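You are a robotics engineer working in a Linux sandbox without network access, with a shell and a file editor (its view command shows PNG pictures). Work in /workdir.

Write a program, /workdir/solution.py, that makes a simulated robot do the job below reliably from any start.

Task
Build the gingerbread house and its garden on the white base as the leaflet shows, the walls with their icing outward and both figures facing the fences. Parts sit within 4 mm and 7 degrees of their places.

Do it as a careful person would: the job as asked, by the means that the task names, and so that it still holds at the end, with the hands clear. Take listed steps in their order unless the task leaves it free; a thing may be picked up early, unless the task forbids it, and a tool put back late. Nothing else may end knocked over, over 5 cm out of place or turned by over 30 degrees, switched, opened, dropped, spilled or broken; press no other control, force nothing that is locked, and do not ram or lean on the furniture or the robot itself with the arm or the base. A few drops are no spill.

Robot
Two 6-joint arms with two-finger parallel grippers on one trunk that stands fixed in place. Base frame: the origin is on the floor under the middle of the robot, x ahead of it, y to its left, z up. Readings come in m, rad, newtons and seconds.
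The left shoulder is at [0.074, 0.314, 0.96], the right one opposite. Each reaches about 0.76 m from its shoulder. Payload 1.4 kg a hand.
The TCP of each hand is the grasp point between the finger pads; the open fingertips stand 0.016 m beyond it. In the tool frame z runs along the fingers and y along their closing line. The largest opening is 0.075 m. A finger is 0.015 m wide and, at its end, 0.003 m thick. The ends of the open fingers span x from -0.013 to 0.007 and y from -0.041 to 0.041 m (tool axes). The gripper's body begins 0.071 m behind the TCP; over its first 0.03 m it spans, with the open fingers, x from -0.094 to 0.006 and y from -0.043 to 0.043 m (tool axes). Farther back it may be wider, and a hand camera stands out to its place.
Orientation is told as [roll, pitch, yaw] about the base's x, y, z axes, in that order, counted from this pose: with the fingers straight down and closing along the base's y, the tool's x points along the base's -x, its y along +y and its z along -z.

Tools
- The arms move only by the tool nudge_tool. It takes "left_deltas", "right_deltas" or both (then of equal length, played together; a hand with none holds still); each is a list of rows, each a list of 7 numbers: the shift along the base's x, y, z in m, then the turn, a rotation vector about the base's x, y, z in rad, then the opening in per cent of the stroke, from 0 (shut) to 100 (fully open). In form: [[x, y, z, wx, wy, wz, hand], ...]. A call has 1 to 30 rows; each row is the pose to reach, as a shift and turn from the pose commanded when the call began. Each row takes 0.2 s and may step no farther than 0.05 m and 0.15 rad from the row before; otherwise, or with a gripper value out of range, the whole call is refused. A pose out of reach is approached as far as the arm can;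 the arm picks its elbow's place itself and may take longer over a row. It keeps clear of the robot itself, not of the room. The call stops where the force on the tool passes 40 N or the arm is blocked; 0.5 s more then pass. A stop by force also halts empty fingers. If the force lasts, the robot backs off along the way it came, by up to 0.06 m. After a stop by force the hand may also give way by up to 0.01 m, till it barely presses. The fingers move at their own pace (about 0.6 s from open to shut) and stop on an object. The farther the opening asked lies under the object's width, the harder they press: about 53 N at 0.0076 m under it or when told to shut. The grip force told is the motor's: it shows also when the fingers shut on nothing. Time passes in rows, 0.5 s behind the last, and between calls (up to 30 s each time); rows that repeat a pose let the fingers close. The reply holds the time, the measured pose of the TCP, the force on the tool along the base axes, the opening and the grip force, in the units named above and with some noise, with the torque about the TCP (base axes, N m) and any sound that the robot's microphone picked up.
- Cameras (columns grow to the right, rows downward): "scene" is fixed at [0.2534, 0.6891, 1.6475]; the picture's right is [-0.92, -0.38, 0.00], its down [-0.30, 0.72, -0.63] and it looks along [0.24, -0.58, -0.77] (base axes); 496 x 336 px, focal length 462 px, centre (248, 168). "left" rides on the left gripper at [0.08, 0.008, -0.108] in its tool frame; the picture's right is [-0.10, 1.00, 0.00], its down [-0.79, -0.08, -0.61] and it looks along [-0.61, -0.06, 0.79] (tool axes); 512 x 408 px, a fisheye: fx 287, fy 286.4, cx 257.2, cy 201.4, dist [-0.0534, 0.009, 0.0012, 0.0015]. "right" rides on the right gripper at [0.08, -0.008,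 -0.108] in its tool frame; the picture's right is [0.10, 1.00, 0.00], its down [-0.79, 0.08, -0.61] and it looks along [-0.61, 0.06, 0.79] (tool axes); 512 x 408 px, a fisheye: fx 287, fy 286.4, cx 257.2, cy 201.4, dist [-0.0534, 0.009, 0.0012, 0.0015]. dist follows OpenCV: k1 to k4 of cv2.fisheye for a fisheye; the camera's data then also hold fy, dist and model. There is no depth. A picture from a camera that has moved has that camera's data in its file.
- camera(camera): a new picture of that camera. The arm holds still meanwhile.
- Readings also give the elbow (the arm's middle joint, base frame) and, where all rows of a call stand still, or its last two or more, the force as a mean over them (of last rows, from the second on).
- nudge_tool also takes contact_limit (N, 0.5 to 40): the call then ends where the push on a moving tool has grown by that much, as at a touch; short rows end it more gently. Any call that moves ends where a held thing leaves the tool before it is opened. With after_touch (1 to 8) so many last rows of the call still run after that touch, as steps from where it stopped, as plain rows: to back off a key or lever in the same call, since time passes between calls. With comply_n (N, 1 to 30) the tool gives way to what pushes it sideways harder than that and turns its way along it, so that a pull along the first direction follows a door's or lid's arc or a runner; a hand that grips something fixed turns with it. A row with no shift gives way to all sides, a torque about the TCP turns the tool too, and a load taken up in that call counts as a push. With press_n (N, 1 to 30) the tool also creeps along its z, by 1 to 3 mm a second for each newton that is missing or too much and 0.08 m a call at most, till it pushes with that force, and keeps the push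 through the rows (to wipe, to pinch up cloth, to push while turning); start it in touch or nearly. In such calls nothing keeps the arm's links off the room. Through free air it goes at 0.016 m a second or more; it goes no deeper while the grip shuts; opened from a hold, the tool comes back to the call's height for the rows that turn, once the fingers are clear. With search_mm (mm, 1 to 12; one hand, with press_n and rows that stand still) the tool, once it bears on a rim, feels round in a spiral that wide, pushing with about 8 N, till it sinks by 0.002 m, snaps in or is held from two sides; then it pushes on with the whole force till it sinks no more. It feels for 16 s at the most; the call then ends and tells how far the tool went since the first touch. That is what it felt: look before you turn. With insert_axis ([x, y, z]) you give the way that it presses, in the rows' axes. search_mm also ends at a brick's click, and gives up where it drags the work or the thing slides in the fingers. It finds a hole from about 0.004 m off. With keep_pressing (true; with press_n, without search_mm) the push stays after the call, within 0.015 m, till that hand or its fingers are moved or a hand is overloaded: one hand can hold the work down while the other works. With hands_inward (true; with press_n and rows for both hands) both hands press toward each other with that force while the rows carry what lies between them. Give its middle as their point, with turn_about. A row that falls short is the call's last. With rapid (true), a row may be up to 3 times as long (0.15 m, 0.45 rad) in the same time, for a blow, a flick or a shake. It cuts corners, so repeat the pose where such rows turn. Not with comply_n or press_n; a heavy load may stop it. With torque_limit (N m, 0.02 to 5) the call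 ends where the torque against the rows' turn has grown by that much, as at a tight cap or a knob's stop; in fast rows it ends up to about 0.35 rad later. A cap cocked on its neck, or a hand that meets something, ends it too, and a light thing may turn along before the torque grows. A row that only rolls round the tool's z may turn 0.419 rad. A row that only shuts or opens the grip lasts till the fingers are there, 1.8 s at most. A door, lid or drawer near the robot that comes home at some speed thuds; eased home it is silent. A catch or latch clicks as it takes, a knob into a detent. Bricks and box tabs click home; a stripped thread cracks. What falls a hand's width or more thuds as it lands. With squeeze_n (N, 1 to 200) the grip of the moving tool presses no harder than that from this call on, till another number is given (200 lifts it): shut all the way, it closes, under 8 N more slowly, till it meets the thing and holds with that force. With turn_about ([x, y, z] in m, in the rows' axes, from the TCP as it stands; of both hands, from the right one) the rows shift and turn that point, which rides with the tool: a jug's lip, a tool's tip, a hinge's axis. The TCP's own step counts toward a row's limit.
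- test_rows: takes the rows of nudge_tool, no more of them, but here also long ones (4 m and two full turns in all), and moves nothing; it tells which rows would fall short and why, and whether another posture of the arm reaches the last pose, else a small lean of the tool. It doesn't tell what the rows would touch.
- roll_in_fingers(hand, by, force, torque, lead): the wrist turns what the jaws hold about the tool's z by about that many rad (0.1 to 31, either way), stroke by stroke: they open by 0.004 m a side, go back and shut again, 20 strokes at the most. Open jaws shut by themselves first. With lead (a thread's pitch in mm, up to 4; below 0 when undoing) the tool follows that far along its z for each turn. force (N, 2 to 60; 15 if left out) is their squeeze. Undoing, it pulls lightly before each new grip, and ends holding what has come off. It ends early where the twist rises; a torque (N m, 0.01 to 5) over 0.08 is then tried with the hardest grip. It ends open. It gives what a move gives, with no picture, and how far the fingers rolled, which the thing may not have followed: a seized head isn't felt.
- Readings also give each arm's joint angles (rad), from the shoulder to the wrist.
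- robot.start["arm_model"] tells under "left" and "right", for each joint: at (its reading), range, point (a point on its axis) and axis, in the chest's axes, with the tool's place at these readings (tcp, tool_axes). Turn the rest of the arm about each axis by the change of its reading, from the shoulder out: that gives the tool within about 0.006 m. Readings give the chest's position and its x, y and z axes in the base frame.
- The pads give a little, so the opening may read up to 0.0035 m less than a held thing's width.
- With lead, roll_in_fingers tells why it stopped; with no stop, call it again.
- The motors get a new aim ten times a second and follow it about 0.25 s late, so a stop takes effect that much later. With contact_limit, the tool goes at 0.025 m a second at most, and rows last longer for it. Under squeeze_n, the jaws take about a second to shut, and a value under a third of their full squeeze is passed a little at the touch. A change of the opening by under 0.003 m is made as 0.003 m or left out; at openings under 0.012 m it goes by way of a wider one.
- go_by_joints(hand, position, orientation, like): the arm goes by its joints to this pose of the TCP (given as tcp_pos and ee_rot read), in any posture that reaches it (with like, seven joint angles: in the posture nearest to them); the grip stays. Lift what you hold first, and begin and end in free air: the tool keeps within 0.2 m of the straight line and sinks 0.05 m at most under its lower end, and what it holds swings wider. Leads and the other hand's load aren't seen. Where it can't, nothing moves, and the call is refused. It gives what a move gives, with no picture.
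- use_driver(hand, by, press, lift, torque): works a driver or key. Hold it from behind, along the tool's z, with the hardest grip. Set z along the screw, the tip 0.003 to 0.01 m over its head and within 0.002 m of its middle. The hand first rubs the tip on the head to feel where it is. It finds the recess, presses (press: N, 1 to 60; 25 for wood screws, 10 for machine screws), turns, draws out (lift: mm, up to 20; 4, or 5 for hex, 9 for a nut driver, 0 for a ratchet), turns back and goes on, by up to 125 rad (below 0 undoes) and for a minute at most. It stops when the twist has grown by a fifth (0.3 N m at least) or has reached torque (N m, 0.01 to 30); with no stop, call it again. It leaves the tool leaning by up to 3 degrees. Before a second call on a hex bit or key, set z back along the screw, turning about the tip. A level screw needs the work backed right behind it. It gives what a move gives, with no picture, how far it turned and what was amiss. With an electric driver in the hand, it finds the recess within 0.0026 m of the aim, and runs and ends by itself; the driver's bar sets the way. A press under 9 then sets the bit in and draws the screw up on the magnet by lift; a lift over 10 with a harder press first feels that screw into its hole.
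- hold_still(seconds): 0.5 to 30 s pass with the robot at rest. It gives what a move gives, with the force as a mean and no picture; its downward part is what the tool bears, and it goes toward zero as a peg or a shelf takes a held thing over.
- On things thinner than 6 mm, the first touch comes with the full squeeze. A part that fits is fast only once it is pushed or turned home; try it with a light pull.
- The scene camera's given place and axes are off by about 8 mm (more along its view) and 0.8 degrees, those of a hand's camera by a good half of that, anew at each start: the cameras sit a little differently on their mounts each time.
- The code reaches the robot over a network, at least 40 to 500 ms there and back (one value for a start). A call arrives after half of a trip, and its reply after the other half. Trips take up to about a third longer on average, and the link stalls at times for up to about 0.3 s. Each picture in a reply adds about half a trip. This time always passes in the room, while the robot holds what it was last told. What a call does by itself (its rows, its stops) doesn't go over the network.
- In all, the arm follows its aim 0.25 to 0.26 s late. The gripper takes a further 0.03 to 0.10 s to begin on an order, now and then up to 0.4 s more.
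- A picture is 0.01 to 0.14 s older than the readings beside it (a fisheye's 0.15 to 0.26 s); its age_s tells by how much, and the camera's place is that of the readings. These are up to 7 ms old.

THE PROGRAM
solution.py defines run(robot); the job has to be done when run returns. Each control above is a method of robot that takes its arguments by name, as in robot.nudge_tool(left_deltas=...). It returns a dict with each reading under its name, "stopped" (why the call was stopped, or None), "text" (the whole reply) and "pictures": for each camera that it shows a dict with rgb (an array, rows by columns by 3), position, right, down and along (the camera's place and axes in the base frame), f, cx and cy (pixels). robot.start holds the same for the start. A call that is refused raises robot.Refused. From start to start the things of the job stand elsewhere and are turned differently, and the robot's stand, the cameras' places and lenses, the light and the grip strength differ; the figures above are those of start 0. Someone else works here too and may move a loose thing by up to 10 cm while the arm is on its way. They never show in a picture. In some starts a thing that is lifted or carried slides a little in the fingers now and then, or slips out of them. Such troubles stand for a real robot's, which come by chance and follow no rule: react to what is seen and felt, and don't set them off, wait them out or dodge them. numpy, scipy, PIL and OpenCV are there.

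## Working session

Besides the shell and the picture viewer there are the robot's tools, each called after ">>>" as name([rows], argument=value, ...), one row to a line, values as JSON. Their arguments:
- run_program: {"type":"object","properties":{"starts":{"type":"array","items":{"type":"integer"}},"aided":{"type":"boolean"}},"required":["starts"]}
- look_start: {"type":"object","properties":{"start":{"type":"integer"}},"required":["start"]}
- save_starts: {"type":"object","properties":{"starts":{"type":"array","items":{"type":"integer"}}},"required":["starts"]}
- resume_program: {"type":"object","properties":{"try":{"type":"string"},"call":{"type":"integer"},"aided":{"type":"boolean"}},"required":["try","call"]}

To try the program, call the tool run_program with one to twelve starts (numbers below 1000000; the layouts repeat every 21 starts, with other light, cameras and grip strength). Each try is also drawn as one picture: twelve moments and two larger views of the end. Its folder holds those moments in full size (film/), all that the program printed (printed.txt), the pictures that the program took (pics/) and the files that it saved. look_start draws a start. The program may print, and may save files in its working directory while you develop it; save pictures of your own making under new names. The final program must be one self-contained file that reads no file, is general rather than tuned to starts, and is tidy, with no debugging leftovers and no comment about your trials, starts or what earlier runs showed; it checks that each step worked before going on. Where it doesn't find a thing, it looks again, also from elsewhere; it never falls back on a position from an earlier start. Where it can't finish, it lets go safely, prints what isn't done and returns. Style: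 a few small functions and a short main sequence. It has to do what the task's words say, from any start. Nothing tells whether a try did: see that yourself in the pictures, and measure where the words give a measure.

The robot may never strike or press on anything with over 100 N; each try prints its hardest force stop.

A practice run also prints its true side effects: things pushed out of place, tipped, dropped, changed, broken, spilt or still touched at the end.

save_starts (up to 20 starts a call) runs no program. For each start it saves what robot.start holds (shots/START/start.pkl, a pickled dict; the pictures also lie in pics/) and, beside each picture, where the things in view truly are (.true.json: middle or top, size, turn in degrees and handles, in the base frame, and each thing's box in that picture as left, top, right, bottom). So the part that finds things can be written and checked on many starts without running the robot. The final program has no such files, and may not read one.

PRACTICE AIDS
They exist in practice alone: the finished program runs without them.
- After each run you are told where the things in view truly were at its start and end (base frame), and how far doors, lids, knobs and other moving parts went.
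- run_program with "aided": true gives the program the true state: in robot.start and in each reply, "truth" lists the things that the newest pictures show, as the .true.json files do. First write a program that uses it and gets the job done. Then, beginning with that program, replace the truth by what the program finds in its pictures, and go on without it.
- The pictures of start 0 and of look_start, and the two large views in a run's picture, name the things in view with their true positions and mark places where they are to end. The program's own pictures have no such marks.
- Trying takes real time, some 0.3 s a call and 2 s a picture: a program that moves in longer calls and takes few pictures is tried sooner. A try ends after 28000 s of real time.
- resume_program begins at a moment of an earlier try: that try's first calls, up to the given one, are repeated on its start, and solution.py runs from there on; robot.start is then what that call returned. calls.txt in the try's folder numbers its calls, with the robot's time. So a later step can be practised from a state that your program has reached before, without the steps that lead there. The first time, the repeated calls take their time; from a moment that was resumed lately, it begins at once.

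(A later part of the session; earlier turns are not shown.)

```bash
cd /workdir; cat src/p3_vision.py
```

```text
# ---------------------------------------------------------------- pictures, and fitting shapes to them

FINE = 2
PIVOT = np.array([0.5, 0, 0.85])
TONE = np.array([[1 / 3, 1 / 3, 1 / 3], [.8, -.8, 0], [.4, .4, -.8]], np.float32)


class View:
    """A picture with its lens and its pose (x right, y down, z ahead)."""

    def __init__(self, picture):
        self.pose = pose(picture['position'], Rotation.from_matrix(np.c_[picture['right'], picture['down'], picture['along']]).as_rotvec())
        self.focal = np.array([picture['f'], picture.get('fy', picture['f'])])
        self.centre = np.array([picture['cx'], picture['cy']])
        self.dist = picture.get('dist')
        self.rgb = np.asarray(picture['rgb'], np.float32) / 180
        self.size = np.array(self.rgb.shape[1::-1])
        self.masks, self.grid = [], None

    def bent(self, angle):
        return np.tan(np.minimum(angle, 1.5)) if self.dist is None else angle * np.polyval([*self.dist[::-1], 1], angle ** 2)

    def pixels(self, points):
        """Where points, given in the camera's own frame, show in the picture."""
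        off = np.hypot(points[..., :1], points[..., 1:2]) + 1e-12
        return points[..., :2] / off * self.bent(np.arctan2(off, points[..., 2:])) * self.focal + self.centre

    def project(self, points):
        return self.pixels(apply(inv(self.pose), points))

    def sight(self, pixels):
        """Unit rays through pixels, in the camera's own frame."""
        flat = (np.asarray(pixels) - self.centre) / self.focal
        angles = np.linspace(0, 1.5, 3000)
        angle = np.interp(np.linalg.norm(flat, axis=-1, keepdims=True), self.bent(angles), angles)
        return np.concatenate([unit(flat) * np.sin(angle), np.cos(angle)], -1)

    def rays(self):
        if self.grid is None:
            self.grid = self.sight(np.dstack(np.meshgrid(*[(np.arange(n * FINE) + 0.5) / FINE - 0.5 for n in self.size]))).astype(np.float32)
        return self.grid


def render(view, bodies):
    """The colour, the distance and the number of the body (-1 for none) at each sub-pixel."""
    rays = view.rays()
    depth, shown = np.full(rays.shape[:2], 3, np.float32), np.zeros(rays.shape[:2], np.int32)
    colours, owners = [(0, 0, 0.3)], [-1]
    for number, body in enumerate(bodies):
        local = inv(view.pose) @ body.pose
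        points = apply(local, body.points)
        dots = np.clip((view.pixels(points) + 0.5) * FINE - 0.5, -9000, 9000)
        end = 0
        for face in body.faces:
            start, ends = end, end + np.cumsum([len(loop) for loop in face.loops])
            end = ends[-1]
            normal = (local[:3, :3] @ face.normal).astype(np.float32)
            offset = float(normal @ points[start])
            x0, y0 = np.maximum(dots[start:end].min(0), 0).astype(int)
            x1, y1 = np.minimum(dots[start:end].max(0) + 2, view.size * FINE).astype(int)
            if offset > -1e-5 or x1 <= x0 or y1 <= y0 or points[start:end, 2].max() < 0:
                continue
            mask = np.zeros((y1 - y0, x1 - x0), np.uint8)
            for a, b in zip([start, *ends], ends):
                cv2.fillPoly(mask, [np.round((dots[a:b] - (x0, y0)) * 16).astype(np.int32)], int(a == start), shift=4)
            distance = offset / np.minimum(rays[y0:y1, x0:x1] @ normal, -1e-6)
            distance = np.minimum(distance, np.linalg.norm(points[start:end], axis=1).max())
            nearer = (mask > 0) & (distance < depth[y0:y1, x0:x1])
            np.copyto(depth[y0:y1, x0:x1], distance, where=nearer)
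            np.copyto(shown[y0:y1, x0:x1], len(colours), where=nearer)
            colours.append(face.colour * (0.65 + 0.35 * body.pose[2, :3] @ face.normal))
            owners.append(number)
    return np.array(colours, np.float32)[shown], depth, np.array(owners, np.int16)[shown]


def showing(bodies, eye, target):
    """How many dots of the first body would show in a small picture taken from the eye toward the target."""
    along = unit(target - eye)
    right = unit(np.cross(along, X + 0.3 * Y))
    view = View(dict(position=eye, right=right, down=np.cross(along, right), along=along, f=70, cx=24, cy=24, rgb=np.zeros((48, 48, 3))))
    return (render(view, bodies)[2] == 0).sum()


def sample(image, pixels):
    pixels = pixels.astype(np.float32)
    return cv2.remap(image, pixels[..., 0], pixels[..., 1], cv2.INTER_LINEAR, borderMode=cv2.BORDER_REPLICATE)


def tones(rgb):
    """Colours as brightness and two hues, such that shade counts little."""
    total = rgb.sum(-1, keepdims=True) + 0.06
    return np.concatenate([0.14 * np.log(total), rgb @ TONE[1:].T / total], -1)


def balanced(seen, drawn, usable):
    """The picture with the brightness and the colour cast of the drawing."""
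    return seen / np.maximum(np.median(seen[usable] / drawn[usable], 0), 0.1) if usable.sum() > 300 else seen


class Edges:
    """Points on the edges that the bodies should show in a view, and how well the picture matches at each shift across them."""
    STEP, HALF, CELL = 0.5, 6, 4

    def __init__(self, view, bodies, masks, reach):
        colour, depth, owner = render(view, bodies + masks)
        drawn = cv2.GaussianBlur(cv2.resize(colour, tuple(view.size), interpolation=cv2.INTER_AREA) @ TONE.T, (0, 0), 0.8)
        hidden = cv2.dilate((owner[::FINE, ::FINE] >= len(bodies)).astype(np.uint8), np.ones((13, 13))) > 0
        seen = cv2.GaussianBlur(balanced(view.rgb, colour[::FINE, ::FINE], (owner[::FINE, ::FINE] >= 0) & ~hidden), (0, 0), 0.5)
        pixels, across = self.strongest(drawn, hidden)
        sides = np.clip(np.round((pixels[:, None] + across[:, None] * [[1.5], [-1.5]] + 0.5) * FINE - 0.5), 0, view.size * FINE - 1).astype(int)
        nearer, owners = depth[sides[..., 1], sides[..., 0]].argmin(1), owner[sides[..., 1], sides[..., 0]]
        x, y = sides[np.arange(len(sides)), nearer].T
        keep = (owner[y, x] >= 0) & (owner[y, x] < len(bodies))
        pixels, across, x, y, outer = pixels[keep], (across * (2 * nearer - 1)[:, None])[keep], x[keep], y[keep], owners.min(1)[keep] < 0
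        self.view, self.owner, self.pixels, self.across = view, owner[y, x], pixels, across
        self.points = apply(view.pose, view.rays()[y, x] * depth[y, x, None])
        moved = view.project(self.points + 1e-4 * np.eye(3)[:, None]) - view.project(self.points)
        self.slope = (moved * across).sum(-1).T / 1e-4
        if len(x):
            seen = self.profiles(seen, self.HALF + round(reach / self.STEP))
            self.score = self.match(self.profiles(drawn, self.HALF), seen @ TONE.T)
            self.score[outer] = self.match_outline(colour[y, x][outer], seen[outer])

    def strongest(self, drawn, hidden):
        """The strongest straight edge in each cell of the drawing, and the direction across it."""
        gx, gy = cv2.Sobel(drawn, -1, 1, 0), cv2.Sobel(drawn, -1, 0, 1)
        xx, xy, yy = (gx * gx).sum(-1), (gx * gy).sum(-1), (gy * gy).sum(-1)
        power = np.where((np.hypot(xx - yy, 2 * xy) > 0.85 * (xx + yy)) & ~hidden, xx + yy, 0)
        power = cv2.copyMakeBorder(power[4:-4, 4:-4], 4, 4, 4, 4, cv2.BORDER_CONSTANT)
        ridge = np.where(power >= 0.7 * cv2.dilate(xx + yy, np.ones((3, 3))), power, 0)
        rows, columns = np.array(ridge.shape) // self.CELL
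        cells = ridge[:rows * self.CELL, :columns * self.CELL].reshape(rows, self.CELL, columns, self.CELL).swapaxes(1, 2).reshape(rows, columns, -1)
        row, column = np.nonzero(cells.max(-1) > 0.12)
        down, right = np.divmod(cells.argmax(-1)[row, column], self.CELL)
        x, y = column * self.CELL + right, row * self.CELL + down
        angle = 0.5 * np.arctan2(2 * xy[y, x], (xx - yy)[y, x])
        return np.c_[x, y], np.c_[np.cos(angle), np.sin(angle)]

    def profiles(self, image, half):
        """Colours along lines across the edges, from their nearer side outward."""
        return sample(image, self.pixels[:, None] + self.across[:, None] * (np.arange(-half, half + 1) * self.STEP)[:, None])

    def slopes(self, profiles):
        return np.lib.stride_tricks.sliding_window_view(np.diff(profiles, axis=1), 2 * self.HALF, 1)

    def match(self, drawn, seen):
        wanted, found = self.slopes(drawn)[:, 0], self.slopes(seen)
        power = (wanted ** 2).sum((1, 2))[:, None]
        return np.einsum('nck,ntck->nt', wanted, found) / np.sqrt(power * (np.einsum('ntck,ntck->nt', found, found) + 0.1 * power))

    def match_outline(self, colours, seen):
        """Before an unknown background any step will do that leads away from the body's hue."""
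        step, found = unit(np.exp(-0.5 * ((np.arange(2 * self.HALF) - self.HALF + 0.5) / 2) ** 2)), self.slopes(seen @ TONE.T)
        sharp = np.linalg.norm(found @ step, axis=-1) / np.sqrt(np.einsum('ntck,ntck->nt', found, found) + 6e-4)
        off = np.linalg.norm((tones(seen) - tones(colours)[:, None])[..., 1:], axis=-1)
        inner, outer = off[:, 2:2 - 2 * self.HALF], off[:, 2 * self.HALF - 2:-2]
        return sharp * np.clip((outer - inner) / 0.06, 0, 1) * np.clip(1.8 - inner / 0.14, 0, 1)


def twist(motion):
    """The rigid motion (shift, turn) about the pivot."""
    return pose(PIVOT + motion[..., :3], motion[..., 3:]) @ pose(-PIVOT)


def motion_of(t):
    return np.concatenate([at(t, PIVOT) - PIVOT, rotvec(t)], -1)


def loose(things, frame, shifts, turns):
    """A freedom: the things may move together by about so many mm along and degrees about the frame's axes."""
    sizes = np.r_[np.broadcast_to(shifts, 3) * MM, np.broadcast_to(turns, 3) * DEG]
    steps = np.diag(sizes)[sizes > 0] * 1e-3
    return dict.fromkeys(things, motion_of(frame @ pose(steps[:, :3], steps[:, 3:]) @ inv(frame)).T * 1e3)


def search(rates, score, now, spread):
    """Roughly the unknowns that bring most edges onto a match, by sampling ever more narrowly."""
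    luck, middle = np.random.default_rng(0), score.shape[1] // 2
    some = luck.permutation(len(score))[:500]
    rates, reward = rates[some] / Edges.STEP, np.maximum(score[some], 0) ** 3
    mean, cover = now, np.eye(len(now)) * spread ** 2
    for blur in middle * np.geomspace(0.12, 1.2 / middle, 12):
        soft = np.pad(gaussian_filter1d(reward, blur, 1), ((0, 0), (1, 1)), constant_values=reward.mean())
        trials = np.vstack([mean, luck.multivariate_normal(mean, cover, 600, method='cholesky')])
        shifts = np.clip((trials - now) @ rates.T + middle + 1.5, 0, soft.shape[1] - 1).astype(int)
        merit = soft[np.arange(len(some)), shifts].sum(1) - 0.1 * (trials ** 2).sum(1)
        best = trials[np.argsort(-merit)[:40]]
        cover = 0.25 * cover + 0.75 * (best - mean).T @ (best - mean) / len(best)
        mean = best[:15].mean(0)
    return mean


def settle(rates, score, now, guess):
    """Least squares on the nearest matches; gives the unknowns, their covariance and which edges agree."""
    shifts, rows = (np.arange(score.shape[1]) - score.shape[1] // 2) * Edges.STEP, np.arange(len(score))
    for width in (3, 2, 1.5, 1, 1, 0.8):
        expected = rates @ (guess - now)
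        k = np.clip((score - 0.15 * ((shifts - expected[:, None]) / width) ** 2).argmax(1), 1, len(shifts) - 2)
        for _ in range(2):
            k = np.clip(k + np.argmax([score[rows, k + d] for d in (-1, 0, 1)], 0) - 1, 1, len(shifts) - 2)
        before, peak, after = (score[rows, k + d] for d in (-1, 0, 1))
        found = shifts[k] + Edges.STEP * np.clip((after - before) / np.maximum(4 * peak - 2 * before - 2 * after, 1e-6), -1, 1)
        weight = np.clip((peak - 0.4) / 0.4, 0, 1) / (1 + ((found - expected) / width) ** 2) ** 2 / 1.5 ** 2
        cover = np.linalg.inv(np.eye(len(now)) + rates.T * weight @ rates)
        guess = cover @ (rates.T * weight @ (found + rates @ now))
    return guess, cover, (peak > 0.55) & (abs(found - rates @ (guess - now)) < 1.3)


def fit(views, bodies, masks, freedoms, reaches=(14, 4)):
    """Moves views and bodies till the drawing matches the pictures; masks only hide things.

    A freedom maps things to their motions, one column for each unknown of unit spread.
    Gives each freedom's unknowns with their covariance, and for each body how many edge points agree, of how many.
    """
    ends = np.cumsum([0] + [next(iter(freedom.values())).shape[1] for freedom in freedoms])
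    basis = collections.defaultdict(lambda: np.zeros((6, ends[-1])))
    for freedom, a, b in zip(freedoms, ends, ends[1:]):
        for thing, motions in freedom.items():
            basis[thing][:, a:b] = motions
    now = np.zeros(ends[-1])
    for reach in reaches:
        edges = [e for e in (Edges(view, bodies, masks + view.masks, reach) for view in views) if len(e.owner)]
        if not edges:
            raise Trouble('nothing of the kit is in view')
        rates = np.vstack([np.einsum('ni,nik->nk', np.c_[e.slope, np.cross(e.points - PIVOT, e.slope)],
                                     np.array([basis[body] for body in bodies])[e.owner] - basis[e.view]) for e in edges])
        score, owner = np.vstack([e.score for e in edges]), np.concatenate([e.owner for e in edges])
        guess = search(rates, score, now, reach / reaches[0]) if reach > 5 else now
        guess, cover, agree = settle(rates, score, now, guess)
        for thing, motions in basis.items():
            thing.pose = twist(motions @ (guess - now)) @ thing.pose
        now = guess
    return ([(now[a:b], cover[a:b, a:b]) for a, b in zip(ends, ends[1:])],
            {body: np.array([agree[owner == i].sum(), (owner == i).sum()]) for i, body in enumerate(bodies)})


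# ---------------------------------------------------------------- finding things by their colours

class Chart:
    """A view's colours, and how badly the known things explain each of its pixels; with none known, all is taken for table."""

    def __init__(self, view, known):
        drawn, _, owner = (layer[::FINE, ::FINE] for layer in render(view, known + view.masks))
        hidden = cv2.dilate((owner >= len(known)).astype(np.uint8), np.ones((13, 13)))
        hidden[np.linalg.norm(np.dstack(np.meshgrid(*map(np.arange, view.size))) - view.centre, axis=-1) > 290] = 1
        hidden[[0, -1]] = hidden[:, [0, -1]] = 1
        self.view, self.clear = view, hidden == 0
        self.tones = tones(cv2.GaussianBlur(balanced(view.rgb, drawn, (owner >= 0) & self.clear), (0, 0), 1.5))
        self.unexplained = np.where(owner < 0, 0.3, self.misfit(cv2.GaussianBlur(drawn, (0, 0), 1.5))) if known else self.misfit(np.array(WOOD))

    def misfit(self, colour):
        return np.minimum(np.linalg.norm(self.tones - tones(colour), axis=-1) / 0.2, 1)

    def gain(self, colour, points):
        """How much better the colour would explain the picture at these points."""
        return sample(((self.unexplained - self.misfit(colour)) * self.clear).astype(np.float32), self.view.project(points))


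def floor_plan(middle, reach, cell):
    """A level grid round a place; its rows run toward -y."""
    steps = np.arange(-round(reach / cell), round(reach / cell) + 1) * cell
    return middle + np.dstack(np.broadcast_arrays(steps, -steps[:, None], 0))


def scan(charts, faces, rests, grid):
    """For each way to rest, the area in m^2 that a thing would newly explain at each point of the grid, judged by its upper faces.

    What it would explain just round itself counts against a point, as that tells of something larger.
    """
    cell, gains = grid[0, 1, 0] - grid[0, 0, 0], {}
    cells = int(np.linalg.norm(outline_points(faces), axis=1).max() / cell) + 5
    above = View(dict(position=2 * Z, right=X, down=-Y, along=-Z, f=2 / cell, cx=cells, cy=cells, rgb=np.zeros((2 * cells + 1,) * 2 + (3,))))
    palette = np.unique([face.colour for face in faces], axis=0)
    for rest in rests:
        drawn, depth, owner = render(above, [Body('', faces, rest)])
        heights, kinds = 2 - depth * above.rays()[..., 2], np.linalg.norm(drawn[..., None, :] - palette, axis=-1).argmin(-1)
        layers = []
        for kind in np.unique(kinds[owner >= 0]):
            shape = (owner >= 0) & (kinds == kind)
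            key = kind, round(np.median(heights[shape]) / MM)
            if key not in gains:
                gains[key] = sum(chart.gain(palette[kind], grid + Z * key[1] * MM) for chart in charts)
            layers.append((gains[key], shape))
        ring = cv2.dilate((owner >= 0).astype(np.uint8), np.ones((2 * round(7 * MM * FINE / cell) + 1,) * 2)) & (owner < 0)
        layers.append((-0.6 * np.maximum(max(layers, key=lambda layer: layer[1].sum())[0], 0), ring))
        yield cell ** 2 * sum(cv2.filter2D(gain, -1, cv2.resize(shape.astype(np.float32), tuple(above.size), interpolation=cv2.INTER_AREA),
                                           borderType=cv2.BORDER_CONSTANT) for gain, shape in layers)


def peaks(areas, grid, count):
    """The highest local peaks of a scan, each with its point of the grid."""
    rows, columns = np.nonzero(areas == cv2.dilate(areas, np.ones((15, 15))))
    return leaders(zip(areas[rows, columns], grid[rows, columns]), count)


def leaders(scored, count=1):
    """Of (score, ...) tuples, those that score highest."""
    return sorted(scored, key=lambda item: -item[0])[:count]
```

```bash
cd /workdir; cat src/p4_arm.py src/p5_room.py src/p6a_scene.py
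```

```text
# ---------------------------------------------------------------- an arm: its calibration, its hand and its motion

STROKE = 75 * MM
FINGER_SKINS, HAND_SKIN = [skin(faces) for faces in FINGERS], skin(PALM + CAMERA, 11 * MM)


class Arm:
    """Poses are true ones in the base frame; joint angles are as the motors read them."""
    DOUBT = np.array([16, 16, 8, 15, 15, 25] + [10, 15, 20, 40, 20, 20] + [5, 5] + [4, 4, 5, 7, 7, 7]) * 1e-3
    FRICTION, DROOP = np.array([[5, 15, 10, 9, 9.5, 8], [0, -3.5, -6, 0, 0, 0]]) * 1e-3

    def __init__(self, robot, name):
        self.robot, self.name, self.side = robot, name, 1 if name == 'left' else -1
        self.errors, self.doubt, self.slop = np.zeros(len(self.DOUBT)), np.diag(self.DOUBT), pose()
        self.read(robot.start)
        self.sent, self.aim, self.grip = forward(self.q, self.side), self.q, self.opening
        self.mount = inv(self.sent) @ View(robot.start['pictures'][name]).pose
        self.friction, self.droop = self.FRICTION, self.DROOP
        self.part, self.hold = None, None

    def read(self, reply):
        turn = Rotation.from_euler('xyz', reply[self.name + '_ee_rot']).as_rotvec()
        self.q = inverse(pose(reply[self.name + '_tcp_pos'], turn) @ FINGERS_DOWN, self.side)[0]
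        self.opening, self.squeeze, self.reply = reply[self.name + '_opening'], reply[self.name + '_grip_force'], reply

    # The errors are: the arm's footing (6), joint offsets (6), sag of shoulder and wrist (2), the camera's seat (6).
    # The slop is what they left unexplained at the last look.

    @staticmethod
    def offsets(q, errors):
        sag = errors[..., 12:14] * np.sin(np.stack([q[..., 1], q[..., 1:4].sum(-1)], -1))
        return errors[..., 6:12] + sag @ np.eye(6)[[1, 3]]

    def tool_at(self, q, errors=None):
        errors = self.errors if errors is None else errors
        return self.slop @ twist(errors[..., :6]) @ forward(q + self.offsets(q, errors), self.side)

    def camera_at(self, q, errors=None):
        errors = self.errors if errors is None else errors
        return self.tool_at(q, errors) @ self.mount @ pose(errors[..., 14:17], errors[..., 17:])

    @property
    def tool(self):
        return self.tool_at(self.q)

    def joints(self, tools):
        """Joint angles for tool pose(s), and the leeway in m (a radian of joint travel counts as 0.15 m)."""
        q, spare = inverse(inv(self.slop @ twist(self.errors[:6])) @ tools, self.side)
        q = q - self.offsets(q, self.errors)
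        travel = np.minimum(np.delete(q - JOINT_MIN, 2, -1).min(-1), (JOINT_MAX - q).min(-1))
        return q, np.minimum(spare - 4 * MM, 0.15 * (travel - 0.03))

    def hand(self):
        return [Body('hand', PALM, self.tool)] + [Body('hand', faces, self.tool @ pose(Y * side * self.opening / 2))
                                                  for faces, side in zip(FINGERS, (1, -1))]

    def limb(self):
        """Cubes that stand for the forearm, the wrist and the camera."""
        return [Body('arm', CAMERA, self.tool)] + [Body('arm', CUBE, pose(centre)) for centre in self.spheres(self.q)]

    def load(self):
        return apply(self.hold, skin(self.part.faces)) if self.part else ()

    def view(self):
        view = View(self.robot.camera(camera=self.name)['pictures'][self.name])
        self.q, self.slop = inverse(view.pose @ inv(self.mount), self.side)[0], pose()
        view.pose, view.masks = self.camera_at(self.q), self.hand()
        return view

    def freedom(self, view, riders):
        """How the doubt about the errors would move the view and what rides with the hand."""
        tried = self.errors + self.doubt.T * 1e-3
        moves = [motion_of(place(self.q, tried) @ inv(place(self.q))).T * 1e3 for place in (self.camera_at, self.tool_at)]
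        return {view: moves[0], **dict.fromkeys(riders, moves[1])}

    def learn(self, view, unknowns, cover):
        self.errors = self.errors + self.doubt @ unknowns
        self.slop = view.pose @ inv(self.camera_at(self.q))
        self.doubt = np.linalg.cholesky(self.doubt @ cover @ self.doubt.T + np.diag(self.DOUBT * 0.004) ** 2)

    def spheres(self, q):
        """Centres of 4 cm spheres that cover the forearm and the wrist."""
        _, elbow, first, wrist = links(q + self.offsets(q, self.errors), self.side)
        motor = unit(np.cross(np.cross(Z, wrist - shoulder(self.side)), first - wrist))
        centres = [elbow + (first - elbow) * share for share in (0.2, 0.4, 0.6, 0.8, 1)] + [(first + wrist) / 2, wrist, wrist + 0.06 * motor]
        return apply(twist(self.errors[:6]), np.stack(centres, -2))

    def between(self, a, b, pace):
        distance, angle = gap(forward(a, self.side), forward(b, self.side))
        count = int(max(distance / 0.04, angle / 0.13, abs(b - a).max() / 0.15) / pace) + 1
        return list(np.linspace(a, b, count + 1)[1:])

    def send(self, aims, opening=None, **options):
        """Gives the motors these aims in turn. A light grip is at times told as lost, so the squeeze decides about that."""
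        aims = np.clip(aims, JOINT_MIN - [0, 0, 0.15, 0, 0, 0], JOINT_MAX)
        aims = np.array([step for a, b in zip([self.aim, *aims], aims) for step in self.between(a, b, 1)])
        self.grip = self.grip if opening is None else np.clip(opening, 0, STROKE)
        tools = forward(aims[:30], self.side)
        rows = np.c_[tools[:, :3, 3] - self.sent[:3, 3], rotvec(tools @ inv(self.sent)), np.full(len(tools), min(100, 100 * self.grip / STROKE))]
        reply = self.robot.nudge_tool(**{self.name + '_deltas': rows.tolist()}, **options)
        self.read(reply)
        self.sent, self.aim, rest = tools[-1], aims[:30][-1], aims[30:]
        if reply['stopped'] or 'out of reach' in reply['text']:
            self.sent, self.aim = forward(self.q, self.side), self.q
        if reply['stopped']:
            row = re.search(r'row (\d+).*left the tool', reply['stopped'] or '')
            if not row:
                raise Trouble(f'the {self.name} arm was stopped: {reply["stopped"]}')
            rest = aims[int(row[1]) - 1:]
        if self.part and self.squeeze < 1.2:
            raise Lost(self.part)
        if len(rest):
            self.send(rest, **options)

    def follow(self, path, pace=0.7, **options):
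        """Goes through joint angles, aiming ahead of each joint by its friction; at rest that lead is taken back."""
        lead, aims = np.clip(self.aim - self.droop - self.q, -self.friction, self.friction), []
        for a, b, speed in zip([self.q, *path], path, np.broadcast_to(pace, len(path))):
            lead = np.where(abs(b - a) > 0.002, np.sign(b - a) * self.friction, lead)
            aims += [step + self.droop + lead for step in self.between(a, b, speed)]
        self.send(aims + [aims[-1], aims[-1], path[-1] + self.droop], **options)

    def glide(self, tools, pace, **options):
        """Goes through tool poses along straight lines."""
        path = []
        for a, b in zip([self.tool, *tools], tools):
            distance, angle = gap(a, b)
            path += list(self.joints(blend(a, b, np.linspace(0, 1, int(max(distance, 0.15 * angle) / (10 * MM)) + 2)[1:]))[0])
        self.follow(path, pace, **options)

    def approach(self, start, end):
        """Comes slowly to the end pose with all joints under way, and learns their friction and droop from what they miss by."""
        first, last = self.joints(np.array([start, end]))[0]
        way = np.where(last - first > -0.004, 1, -1)
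        first = last - way * np.maximum(abs(last - first), 0.02)
        self.follow([first, last + 0.4 * (first - last), last], (0.5, 0.15, 0.07))
        miss = np.clip(last - self.q, -0.008, 0.008)
        self.friction = np.clip(self.friction + 0.3 * miss * way, 0.4 * self.FRICTION, 1.8 * self.FRICTION)
        self.droop = np.clip(self.droop + 0.55 * miss, self.DROOP - 0.012, self.DROOP + 0.012)

    def jaws(self, opening):
        self.send([self.aim], opening)

    def pinch(self, width):
        """Closes lightly on a part and tells whether the jaws hold it.

        Counted from shut, the jaws stop at whole millimetres, under 12 mm at even ones. Asked for a little more than such a stop,
        they go there gently; asked for a little less, they snap at the part and crush it.
        """
        before, t0 = self.opening, self.reply['clock']
        self.jaws(2 * MM * np.floor((width - 0.5 * MM) / (2 * MM)) + (0.5 if width < 13 * MM else 0.3) * MM)
        note('pinch %.1f > %.1f mm %.1f N %.1f s' % (before / MM, self.opening / MM, self.squeeze, self.reply['clock'] - t0))
        return self.squeeze > 2

    def let_go(self, opening):
        self.part = None
        self.send([self.q + self.droop], opening)


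# ---------------------------------------------------------------- free room

SHELF = block(box(0, 0, 350, 900), 600, 885, GREY) + block(box(-50, 0, 300, 160), 885, 1500, GREY)
SURROUNDS = block(box(200, 0, 900, 900), -40, -12, WOOD) + loft(level(box(350, 50, 306, 500), -12), level(box(400, 50, 206, 500), 330), WHITE)
LOWER_HALF = unit(np.array([p for p in itertools.product((-1, 0, 1), (-1, 0, 1), (-1, 0)) if any(p)], float)) * 0.042


class Room:
    """How high the things stand, over a grid of the base frame; also spread sideways by some margins."""
    CELL, CORNER, SIZE = 2 * MM, np.array([-0.2, -0.8]), (650, 800)
    MARGINS = np.array([0, 2, 4, 6, 10, 16, 24]) * MM

    def __init__(self, bodies, shunned=None):
        heights = np.zeros(self.SIZE, np.float32)
        if shunned is not None:
            np.maximum.at(heights, self.cells(shunned), shunned[:, 2] + 25 * MM)
            heights = self.spread(heights, 25 * MM)
        for body, face in ((body, face) for body in bodies for face in body.faces):
            normal = body.pose[:3, :3] @ face.normal
            if normal[2] > 0.05:
                loop = apply(body.pose, face.loops[0])
                mask = np.zeros(self.SIZE, np.uint8)
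                cv2.fillPoly(mask, [np.round((apply(body.pose, edge)[:, 1::-1] - self.CORNER[::-1]) / self.CELL * 16).astype(np.int32)
                                    for edge in face.loops], 1, shift=4)
                i, j = np.nonzero(mask)
                z = (normal @ loop[0] - (np.c_[i, j] * self.CELL + self.CORNER) @ normal[:2]) / normal[2]
                heights[i, j] = np.maximum(heights[i, j], np.minimum(z, loop[:, 2].max()))
        self.layers = np.stack([self.spread(heights, margin) for margin in self.MARGINS], -1)

    def spread(self, heights, margin):
        return cv2.dilate(heights, cv2.getStructuringElement(cv2.MORPH_ELLIPSE, (2 * round(margin / self.CELL) + 1,) * 2))

    def cells(self, points):
        return tuple(np.moveaxis(np.clip((points[..., :2] - self.CORNER) / self.CELL + 0.5, 0, np.subtract(self.SIZE, 1)).astype(np.int32), -1, 0))

    def height(self, points, margin=0):
        return self.layers[..., np.searchsorted(self.MARGINS, margin)][self.cells(points)]

    def clearance(self, points):
        """The least distance from each set of points to the things, up to the largest margin; negative inside them."""
        above = (points[..., 2:].astype(np.float32) - self.layers[self.cells(points)]).min(-2)
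        return np.where(above[..., 0] < 0, above[..., 0], np.minimum(above, self.MARGINS).max(-1))


def arm_points(arm, q, opening, load=()):
    """Points on the hand, the wrist and the load (given in the tool's frame) at joint angles q."""
    tool = arm.tool_at(q)
    apart = tool[..., None, :3, 1] * np.asarray(opening)[..., None, None] / 2
    wrist = (arm.spheres(q)[..., None, :] + LOWER_HALF).reshape(*q.shape[:-1], -1, 3)
    return np.concatenate([apply(tool, np.vstack([HAND_SKIN, np.reshape(load, (-1, 3))])), wrist,
                           apply(tool, FINGER_SKINS[0]) + apart, apply(tool, FINGER_SKINS[1]) - apart], -2)


def raised(arm, q, height):
    """Joint angles that hold the tool higher and a little nearer, turned about as before."""
    tool = arm.tool_at(q)
    inward = unit((shoulder(arm.side) - tool[:3, 3]) * (1, 1, 0))
    return np.clip(arm.joints(pose(height * (Z + 0.3 * inward)) @ tool)[0], JOINT_MIN + 0.04, JOINT_MAX - 0.04) if height else q


def route(arm, room, goal, load=()):
    """The lowest way by the joints to the goal that keeps clear of the things; nearer to them only at its ends."""
    ends = room.clearance(arm_points(arm, np.array([arm.q, goal]), arm.opening, load))
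    best, heights = (-np.inf, None), (0, 0.03, 0.07, 0.12)
    for first, last, middle in sorted(itertools.product(heights, heights, (0, 0.06, 0.14)), key=sum):
        a, b = raised(arm, arm.q, first), raised(arm, goal, last)
        path = [a, raised(arm, (a + b) / 2, middle), b, goal]
        steps = np.array([q for p, r in zip([arm.q, *path], path) for q in arm.between(p, r, 0.35)])
        gone = np.cumsum(np.linalg.norm(np.diff(arm.tool_at(np.vstack([arm.q, steps]))[:, :3, 3], axis=0), axis=1))
        wanted = np.minimum(15 * MM, np.minimum(ends[0] + 0.15 * gone, ends[1] + 0.15 * (gone[-1] - gone)) - 2.5 * MM)
        spare = (room.clearance(arm_points(arm, steps, arm.opening, load)) - wanted).min()
        if spare >= 0:
            return path
        best = max(best, (spare, path), key=lambda item: item[0])
    if best[0] < -6 * MM:
        raise Trouble(f'the {arm.name} arm has no free way')
    return best[1]


# ---------------------------------------------------------------- what is known of the kit, and looking at it

BOARD_HEIGHT = 0.752
BACK, NOWHERE = pose(-Z * 45 * MM), pose(-Z)


class Seat:
    """A place for a part: a pose on a support, the depth and width of its slot, and the poses by which the part comes there."""

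    def __init__(self, support, place, depth=0, width=0, way=(), catches=()):
        self.support, self.place, self.depth, self.width = support, place, depth * MM, width * MM
        self.catches, self.up = [height * MM for height in (depth, *catches) if height], place[2, :3]
        self.way = list(way) or [self.above(self.depth + 28 * MM)]

    def above(self, height):
        return pose(self.up * height)

    @property
    def pose(self):
        return self.support.pose @ self.place


def spot(x, y, z=0, yaw=0):
    return pose(np.array([x, y, z]) * MM, Z * yaw * DEG)


class Scene:
    def __init__(self, robot):
        self.arms = [Arm(robot, 'left'), Arm(robot, 'right')]
        kit = pose((0.54, 0, BOARD_HEIGHT))
        self.board, self.base = Body('board', BOARD, kit), Body('base', BASE, kit)
        self.parts = [Body(kind, SHAPES[kind], kit @ spot(x, y)) for kind, x, y in RACKED]
        for part, (kind, x, y) in zip(self.parts, RACKED):
            part.seat = Seat(self.board, spot(x, y), 16 if kind == 'stick' else RACK_TOP, 10)
        self.parts += [Body(kind, SHAPES[kind], NOWHERE) for kind in ('roof', 'roof', 'chimney')]
        self.luck = np.random.default_rng(0)

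    def on(self, support):
        return [support] + [part for part in self.parts if part.seat and part.seat.support is support]

    def other(self, arm):
        return self.arms[arm is self.arms[0]]

    def table(self):
        return Body('table', TABLE, self.board.pose)

    def room(self, *but, shunned=None):
        things = [self.board, self.base, Body('', SURROUNDS, self.board.pose), Body('', SHELF, pose())] + [part for part in self.parts if part.seat]
        return Room([thing for thing in things if thing not in but], shunned)

    def travel(self, arm, goal, opening=None):
        """Takes an arm through free air to joint angles."""
        other = self.other(arm)
        room = self.room(shunned=arm_points(other, other.q, other.opening, other.load()))
        arm.follow(route(arm, room, goal, arm.load()), opening=opening)

    def ready(self, arm, tool, opening):
        """Brings the open hand to just before a grip. First the fingers shut once in free air, which sets their count."""
        self.park(self.other(arm))
        rises = np.array([raised(arm, arm.q, height) for height in (0, 0.03, 0.07, 0.12)])
        k = np.argmax(np.minimum(self.room().clearance(arm_points(arm, rises, 0)), 10 * MM))
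        if k:
            self.travel(arm, rises[k])
        arm.jaws(0)
        arm.jaws(opening)
        self.travel(arm, arm.joints(tool @ BACK)[0])

    def park(self, arm):
        goal = inverse(pose((0.24, 0.5 * arm.side, 0.99)) @ FINGERS_DOWN, arm.side)[0]
        if abs(goal - arm.q).max() > 0.1:
            self.travel(arm, goal)

    def look(self, *arms, reaches=(14, 4), slid=1):
        """Takes pictures and places them by the board and the base; the arms' calibrations learn from that."""
        views, freedoms = [arm.view() for arm in arms], []
        for arm, view in zip(arms, views):
            riders = view.masks + [arm.part] * bool(arm.part)
            if arm.part:
                arm.part.pose = arm.tool @ arm.hold
            freedoms += [arm.freedom(view, riders), loose([view] + riders, view.pose, 0.7, 0.15)]
        for arm, view in zip(arms, views):
            view.masks = view.masks + self.other(arm).hand() + self.other(arm).limb()
        freedoms.append(loose(self.on(self.base), self.base.pose, (slid, slid, 0), (0, 0, 0.3 * slid)))
        found, agree = fit(views, [self.board, self.base], self.parts, freedoms, reaches)
        for arm, view, (unknowns, cover) in zip(arms, views, found[::2]):
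            arm.learn(view, unknowns, cover)
        note('look %s %s' % (agree[self.base], agree[self.board]))
        return views

    def refine(self, views, part, freedom, reaches=(10, 4)):
        """Fits a part to placed views; gives the share of its edges that agree."""
        good, total = fit(views, [self.board, self.base] + self.parts + [self.table()], [], [freedom], reaches)[1][part]
        return good / (total + 10)

    def find_kit(self):
        """Finds the board in the pictures of both hands, and starts their calibration."""
        for x, y, pitch in ((0.3, 0.19, 0), (0.42, 0.19, -20), (0.3, 0.33, -10), (0.36, 0.16, 10)):
            views = []
            for arm in self.arms:
                arm.follow([inverse(pose((x, y * arm.side, 0.99), Y * pitch * DEG) @ FINGERS_DOWN, arm.side)[0]])
                arm.errors, arm.doubt = np.zeros(len(arm.DOUBT)), np.diag(arm.DOUBT)
                views.append(arm.view())
            grid, kit = floor_plan(np.array([0.54, 0, BOARD_HEIGHT]), 0.55, 5 * MM), self.on(self.board) + [self.base]
            rests = spin(Z, np.arange(-16, 17, 4) * DEG)
            scans = scan([Chart(view, []) for view in views], BOARD + BASE, rests, grid)
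            place = leaders((area, pose(point) @ rest) for rest, areas in zip(rests, scans) for area, point in peaks(areas, grid, 1))[0][1]
            for body in kit:
                body.pose = place @ body.seat.place if body.seat else place
            for arm, view, doubt in zip(self.arms, views, (1, 0)):
                freedoms = [arm.freedom(view, view.masks), loose([view] + view.masks, view.pose, 1.5, 0.3),
                            loose(kit, place, np.array([15, 15, 0]) * doubt + 0.01, np.array([0, 0, 2]) * doubt)]
                found, agree = fit([view], [self.board, self.base] + self.parts, [], freedoms, (44, 22, 10, 4))
                arm.learn(view, *found[0])
                view.agree = agree
            if all(view.agree[self.base][0] > 0.6 * view.agree[self.base][1] + 20 for view in views):
                return
        raise Trouble('the kit was not found')

    def vantages(self, arm, target, distances, room, dip=0.6):
        """Joint angles from which the arm's camera looks down at the target, well clear of the things."""
        tools = pose(turn=self.luck.uniform(-0.8, 0.8, (2500, 3)) * (1, 1, 0)) @ spin(Z, self.luck.uniform(-2.4, 2.4, 2500)) @ FINGERS_DOWN
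        cameras = tools @ arm.mount
        rays = unit(cameras[:, :3, 2] - 0.3 * cameras[:, :3, 1])
        tools[:, :3, 3] = target - self.luck.uniform(*distances, (2500, 1)) * rays - cameras[:, :3, 3]
        q, leeway = arm.joints(tools)
        q = q[(leeway > 8 * MM) & (rays[:, 2] < -dip) & (tools[:, 2, 3] > BOARD_HEIGHT + 0.09)][:300]
        return q[room.clearance(arm_points(arm, q, arm.opening)) > 20 * MM] if len(q) else q

    def inspect(self, place):
        """Pictures of a place from two sides, taken by the nearer arm."""
        arm, views = self.arms[int(place[1] < 0)], []
        self.park(self.other(arm))
        for far, dip in ((0.27, 0.65), (0.34, 0.45), (0.5, 0.3)):
            q = self.vantages(arm, place, (far - 0.09, far), self.room(), dip)
            if len(q) > 10:
                break
        else:
            return views
        sides = unit(arm.camera_at(q)[:, :3, 3] - place)
        first = np.argmax(sides[:, 2] - 0.1 * abs(q - arm.q).max(1))
        for k in first, np.argmax(np.linalg.norm(sides - sides[first], axis=1) - 0.15 * abs(q - q[first]).max(1)):
            self.travel(arm, q[k], 40 * MM)
            views += self.look(arm)
        return views

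    def watch(self, arm, part, tools):
        """Sends the other arm to where it sees most of a part that the arm will bring through these tool poses; gives the arms that can look."""
        other, place = self.other(arm), tools[-1] @ arm.hold
        room = self.room(shunned=np.vstack(arm_points(arm, arm.joints(np.array(tools + [tools[-1] @ BACK]))[0], 30 * MM, arm.load())))
        target, face = at(place, part.points.mean(0)), place[:3, 2 if part.name == 'roof' else 0]
        q = self.vantages(other, target, (0.22, 0.42), room, 0.35)
        if not len(q):
            return [arm]
        eyes = other.camera_at(q)[:, :3, 3]
        promise = (0.2 + abs(unit(eyes - target) @ face)) / np.linalg.norm(eyes - target, axis=1)
        things = [Body('', part.faces, place), Body('', PALM + FINGERS[0] + FINGERS[1], tools[-1])] + [p for p in self.parts if p.seat]
        self.travel(other, q[max(np.argsort(-promise)[:30], key=lambda k: showing(things, eyes[k], target) * promise[k] ** -0.5)])
        return [arm, other]

    def calibrate(self, arm):
        """Looks at the kit from the postures that teach most about the arm's errors."""
        for x, y in ((-40, 60), (-20, 130), (0, 20), (-60, 100)):
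            q = self.vantages(arm, at(self.board.pose, np.array([x, y * arm.side, 20]) * MM), (0.24, 0.26), self.room())
            if len(q):
                tried = arm.errors + arm.doubt.T[:, None] * 1e-3
                moves = inv(arm.camera_at(q)) @ arm.camera_at(q, tried)
                unsure = np.sqrt(((moves[..., :3, 3] * 3) ** 2).sum((0, 2)) + ((moves[..., :3, :3] - np.eye(3)) ** 2).sum((0, 2, 3)) / 2)
                self.travel(arm, q[np.argmax(unsure / (4 + abs(q - arm.q).max(1)))])
                self.look(arm, reaches=(30, 10, 4))
```

```bash
cd /workdir; cat src/p6b_find.py src/p7_plan.py
```

```text
# ---------------------------------------------------------------- finding parts that lie loose

SWEEP = [(-20, -240), (-110, -40), (150, -150), (60, 40), (-80, 220), (90, 250), (-200, -200), (-200, 120), (180, 100), (0, 380)]
ON_ITS_SIDES = [spin(axis, turn * DEG) for axis in (X, Y) for turn in (90, -90)]
RESTS = {'roof': [pose()], 'chimney': [pose(), ON_ITS_SIDES[0], ON_ITS_SIDES[2], spin(X, np.pi)], 'stick': ON_ITS_SIDES[:1],
         **dict.fromkeys(OUTLINES, ON_ITS_SIDES[2:])}


def lying(part, place, rest, yaw):
    """The pose in which a part lies with its middle over a place."""
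    points = apply(rest, part.points)
    return pose(place, Z * yaw * DEG) @ pose(-(points.min(0) + points.max(0) * (1, 1, 0)) / (2, 2, 1)) @ rest


def guesses(scene, views, part, place):
    """The poses round a place in which the part would explain the views best, each unlike the others."""
    known = [scene.table(), scene.board, scene.base] + [other for other in scene.parts if other.seat]
    grid = floor_plan(place, 0.22, 2.5 * MM)
    grid[..., 2] = scene.room(*scene.parts).height(grid, 6 * MM)
    allowed = (abs(apply(inv(scene.board.pose), grid)[..., :2] - (-20 * MM, 30 * MM)) < (210 * MM, 370 * MM)).all(-1)
    rests = [lying(part, np.zeros(3), rest, yaw) for rest in RESTS[part.name] for yaw in range(0, 180 if part.name == 'roof' else 360, 15)]
    scans, found = scan([Chart(view, known) for view in views], part.faces, rests, grid), []
    for area, guess in leaders(((area, pose(point) @ rest) for rest, areas in zip(rests, scans) for area, point in peaks(areas * allowed, grid, 3)), 999):
        if area > 1e-4 and all(np.any(np.array(gap(guess, other)) > (25 * MM, 40 * DEG)) for other in found):
            found.append(guess)
    return found[:10]


def identify(scene, views, part, place):
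    """Fits a part round a place in every likely way; gives the best share of agreeing edges and leaves it in that pose."""
    fits, tilt = [(0, NOWHERE)], 1 if part.name == 'chimney' else 5
    for part.pose in guesses(scene, views, part, place):
        fits.append((scene.refine(views, part, loose([part], pose(part.middle), (3, 3, tilt), (tilt, tilt, 6)), (14, 8, 4)), part.pose))
        note('guess %.2f' % fits[-1][0], inv(scene.board.pose) @ part.pose, part)
        if fits[-1][0] > 0.8:
            break
    share, part.pose = leaders(fits)[0]
    return share


def find(scene, part, seats=()):
    """Looks for a part in the given slots, then where it was last, then all over the board and round it."""
    places = [part.middle] * int(part.pose[2, 3] > 0) + [at(scene.board.pose, (x * MM, y * MM, 0)) for x, y in SWEEP]
    part.seat = None
    for seat in (seat for seat in seats if seat.depth):
        part.pose = seat.pose
        share = scene.refine(scene.inspect(part.middle), part, sway(part, seat, 2), (14, 4))
        note('in slot %.2f' % share, inv(seat.pose) @ part.pose, part)
        if share > 0.45:
            part.seat = seat
            return
    for place in places:
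        for closer in (False, True):
            part.pose, place = NOWHERE, np.r_[place[:2], BOARD_HEIGHT]
            views = scene.inspect(place)
            share = identify(scene, views, part, place) if views else 0
            if share > (0.45 if closer else 0.7) + 0.15 * (part.name in OUTLINES):
                part.seat = Seat(scene.board, inv(scene.board.pose) @ part.pose)
                return
            if share < 0.28:
                break
            place = part.middle
    part.pose = NOWHERE
    raise Trouble(f'the {part.name} was not found')


# ---------------------------------------------------------------- choosing arm, grip and stops

PAD = 8 * MM
LEANS = np.array([0] + [a * s for a in range(3, 34, 3) for s in (1, -1)]) * DEG
Grips = collections.namedtuple('Grips', 'tools widths costs')
Stance = collections.namedtuple('Stance', 'seat lean slant cage opening')
Leg = collections.namedtuple('Leg', 'cost part arm grip width source target')


def tool_on(point, yaw, tilt):
    """The tool's pose with the pads' middle at a point, closing at a yaw from the x axis and tilted about that line."""
    return spot(*point, yaw) @ spin(X, tilt * DEG) @ FINGERS_DOWN @ spin(Z, np.pi / 2) @ pose(-Z * PAD)


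def grips(kind, points, widths, most=80, step=10):
    """Ways to hold a part, from points with their costs, yaws with the part's width there, and the greatest tilt."""
    found, outline = [], outline_points(SHAPES[kind])
    for (point, cost), (yaw, width), tilt in itertools.product(points, widths.items(), range(-most, most + 1, step)):
        tool = tool_on(point, yaw, tilt)
        x, _, z = apply(inv(tool), outline).T
        if ((z > -55 * MM) | (x > 15 * MM) & (z > -85 * MM)).all():
            found.append((tool, width * MM, cost + 0.6 * (tilt / 60) ** 2 + 0.1 * tool[2, 0]))
    return Grips(*map(np.array, zip(*found)))


BY_FACES = {0: THICK, 180: THICK}
GRIPS = {
    'gable': grips('gable', [((0, 0, 80), 0), ((0, 0, 94), 0.3), ((0, 30, 70), 0.3), ((0, -30, 70), 0.3)], BY_FACES),
    'wall': grips('wall', [((0, y, 52), abs(y) / 60) for y in (0, 16, -16, 32, -32)], BY_FACES),
    'figure': grips('figure', [((0, 0, 45), 0)], BY_FACES, 80, 5),
    'fence': grips('fence', [((0, 0, 28), 0)], BY_FACES, 80, 5),
    'forked tree': grips('forked tree', [((0, 12, 54), 0), ((0, -12, 54), 0), ((0, 0, 36), 0.3)], BY_FACES),
    'pointed tree': grips('pointed tree', [((0, y * s, z), cost) for y, z, cost in ((18, 53, 0), (21, 26, 0.5)) for s in (1, -1)], BY_FACES),
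    'stick': grips('stick', [((0, 0, 52), 0)], dict.fromkeys(range(0, 360, 20), 12), 60),
    'roof': grips('roof', [((0, 0, 18.5), 0)], dict.fromkeys(range(0, 360, 15), 20), 48, 4),
    'chimney': grips('chimney', [((0, 0, 25), 0)], {0: 26, 90: 30, 180: 26, 270: 30}, 176, 4),
}


def sunk(seat, lean):
    """How high above its seat a leaning plate comes to rest in the slot."""
    reach = (seat.width - THICK * MM * np.cos(lean)) / np.tan(max(abs(lean), 1e-3)) - THICK * MM / 2 * np.sin(abs(lean)) + 1 * MM
    return max(0, seat.depth - reach) if lean else 0


def cages(arm, part, seat, tools, lean):
    """For each grip, the least leaning pose within reach whose open fingers stand on both sides of the upright plate, and that opening."""
    found, openings, points = np.zeros_like(tools), np.full(len(tools), np.inf), skin(part.faces)
    for more in np.radians([20, 16, 12, 8, 4, 0]):
        pivots = pose(at(tools, Z * PAD))
        leaning = pivots @ spin(Y, lean + np.sign(lean) * more) @ inv(pivots) @ tools
        x, y, z = np.moveaxis(apply(inv(leaning), points), -1, 0)
        between = (z < 18 * MM) & (x < 10 * MM) & (x > 1.2 * z - 28 * MM)
        low, high = np.where(between, y, 1).min(1), np.where(between, y, -1).max(1)
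        leaning = leaning @ pose(np.outer((low + high) / 2, Y))
        good = (arm.joints(seat.pose @ leaning)[1] > 1 * MM) & (high - low < STROKE - 20 * MM)
        found[good], openings[good] = leaning[good], (high - low)[good] + 18 * MM
    return found, openings


def slants(part, seat):
    """The poses, on its seat, that a part may take in the fingers: leaning in its slot, or turned by the closing jaws; each with a toll."""
    if part.name in OUTLINES and 0 < seat.depth <= GROOVE * MM:
        return [(lean, seat.above(sunk(seat, lean)) @ spin(Y, lean), (lean / (9 * DEG)) ** 2 + 0.3 * bool(lean)) for lean in LEANS]
    middle = pose(part.points.mean(0))
    turns = (0, 10, -10, 20, -20, 30, -30) if part.name == 'chimney' and seat is part.seat else (0,)
    return [(0, middle @ spin(seat.up, turn * DEG) @ inv(middle), (turn / 12) ** 2) for turn in turns]


def stances(arm, room, part, seat, holds):
    """For each of the grips, what it costs to hold the part at this seat, and how it is best done."""
    costs, best = np.full(len(holds.tools), np.inf), [None] * len(holds.tools)
    for lean, slant, toll in slants(part, seat):
        turned = pose(-seat.up * sunk(seat, lean)) @ slant
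        q, leeway = arm.joints(seat.pose @ np.array([slant] + [place @ turned for place in seat.way])[:, None] @ holds.tools)
        k = np.nonzero((leeway.min(0) > 1 * MM) & (costs > toll + 0.2))[0]
        if not len(k):
            continue
        cage, opening = cages(arm, part, seat, holds.tools[k], lean) if lean else (slant @ holds.tools[k], holds.widths[k] + 20 * MM + 0.035 * gap(slant, pose())[1])
        k, cage, opening = (values[opening < STROKE] for values in (k, cage, opening))
        if not len(k):
            continue
        free, spare = arm.joints(seat.pose @ np.array([cage, cage @ BACK]))
        clear = np.minimum(room.clearance(arm_points(arm, q[:, k], holds.widths[k])).min(0), room.clearance(arm_points(arm, free, opening)).min(0))
        spare = np.minimum(spare.min(0), leeway.min(0)[k])
        cost = toll + np.interp(clear / MM, (1.9, 2, 4, 6, 10), (1e3, 4, 1.5, 0.5, 0)) + np.interp(spare / MM, (0, 0.1, 4, 12), (1e3, 1, 0.4, 0))
        for i in np.nonzero(cost < np.minimum(costs[k], 100))[0]:
            costs[k[i]], best[k[i]] = cost[i], Stance(seat, lean, slant, cage[i], opening[i])
    return costs, best


def free_slots(scene, room, part):
    """Seats in the empty slots of the base and the racks that the part fits into."""
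    foot, points = np.ptp(part.points[part.points[:, 2] < 1 * MM], axis=0) / MM, skin(part.faces)
    seats = [Seat(support, spot(x, y, z, yaw + 90 * (dx > dy)), depth, min(dx, dy))
             for support, slots, z, depth in ((scene.base, BASE_SLOTS, BASE_TOP - GROOVE, GROOVE), (scene.board, RACK_SLOTS, 0, RACK_TOP))
             for x, y, dx, dy in slots for yaw in (0, 180) if 0 < min(dx, dy) - foot[0] < 4 and max(dx, dy) > foot[1] + 1]
    return [seat for seat in seats if room.clearance(apply(seat.pose, points[points[:, 2] > seat.depth + 10 * MM])) > 5 * MM]


def free_places(scene, room, part):
    """Seats on roomy level places of the board and the base: for each way to rest, one before the robot and one to each side."""
    seats, points = [], skin(part.faces)
    grid = np.array(list(itertools.product(range(-140, 101, 8), range(-296, 297, 8), [0]))) * MM
    rests = RESTS['chimney'][:3] if part.name == 'chimney' else [pose()]
    for (support, z), rest, yaw in itertools.product(((scene.board, 0), (scene.base, BASE_TOP)), rests, range(0, 360, 30)):
        places = lying(part, grid + Z * z * MM, rest, yaw)
        spread, top = apply(support.pose @ places, points), support.pose[2, 3] + z * MM
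        borne = (abs(room.height(spread) - top) < 0.7 * MM).mean(-1) > (0.75 if part.name == 'roof' else 0.99)
        places = places[borne & (room.height(spread, 10 * MM).max(-1) < top + 1 * MM)]
        distances = np.linalg.norm((support.pose @ places)[:, None, :2, 3] - [(0.45, 0), (0.48, 0.3), (0.48, -0.3)], axis=-1)
        seats += [Seat(support, places[k]) for k, best in set(zip(distances.argmin(0), distances.min(0))) if best < 0.17] if len(places) else []
    return seats


def plan(scene, part, goals):
    """The first leg of the cheapest way to bring a part to one of the goals, setting it down on the way to change the grip if that pays."""
    room, known = scene.room(part), {}

    def leg(source, target):
        legs = []
        for arm in scene.arms if source else [arm for arm in scene.arms if arm.part is part]:
            holds = GRIPS[part.name] if source else Grips(inv(arm.hold)[None], np.array([arm.opening]), np.zeros(1))
            for seat in (source, target):
                if (arm, seat, not source) not in known:
                    known[arm, seat, not source] = stances(arm, room, part, seat, holds) if seat else ([0], [None])
            (first, sources), (last, targets) = known[arm, source, not source], known[arm, target, not source]
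            costs = holds.costs + first + last + 3 + scene.luck.uniform(0, min(part.mishaps, 2), len(holds.costs))
            k = costs.argmin()
            legs.append(Leg(costs[k], part, arm, holds.tools[k], holds.widths[k], sources[k], targets[k]))
        return cheapest(legs)

    best = cheapest(leg(part.seat, goal) for goal in goals)
    for stops, toll in ((free_slots, 0), (free_places, 8 * (part.name in OUTLINES))):
        for stop in stops(scene, room, part) if best.cost > 7 + toll else ():
            first = leg(part.seat, stop)
            if first.cost + toll + 3 < best.cost:
                best = cheapest([best, first._replace(cost=first.cost + toll + cheapest(leg(stop, goal) for goal in goals).cost)])
    return best


def cheapest(legs):
    return min(legs, key=lambda leg: leg.cost)
```

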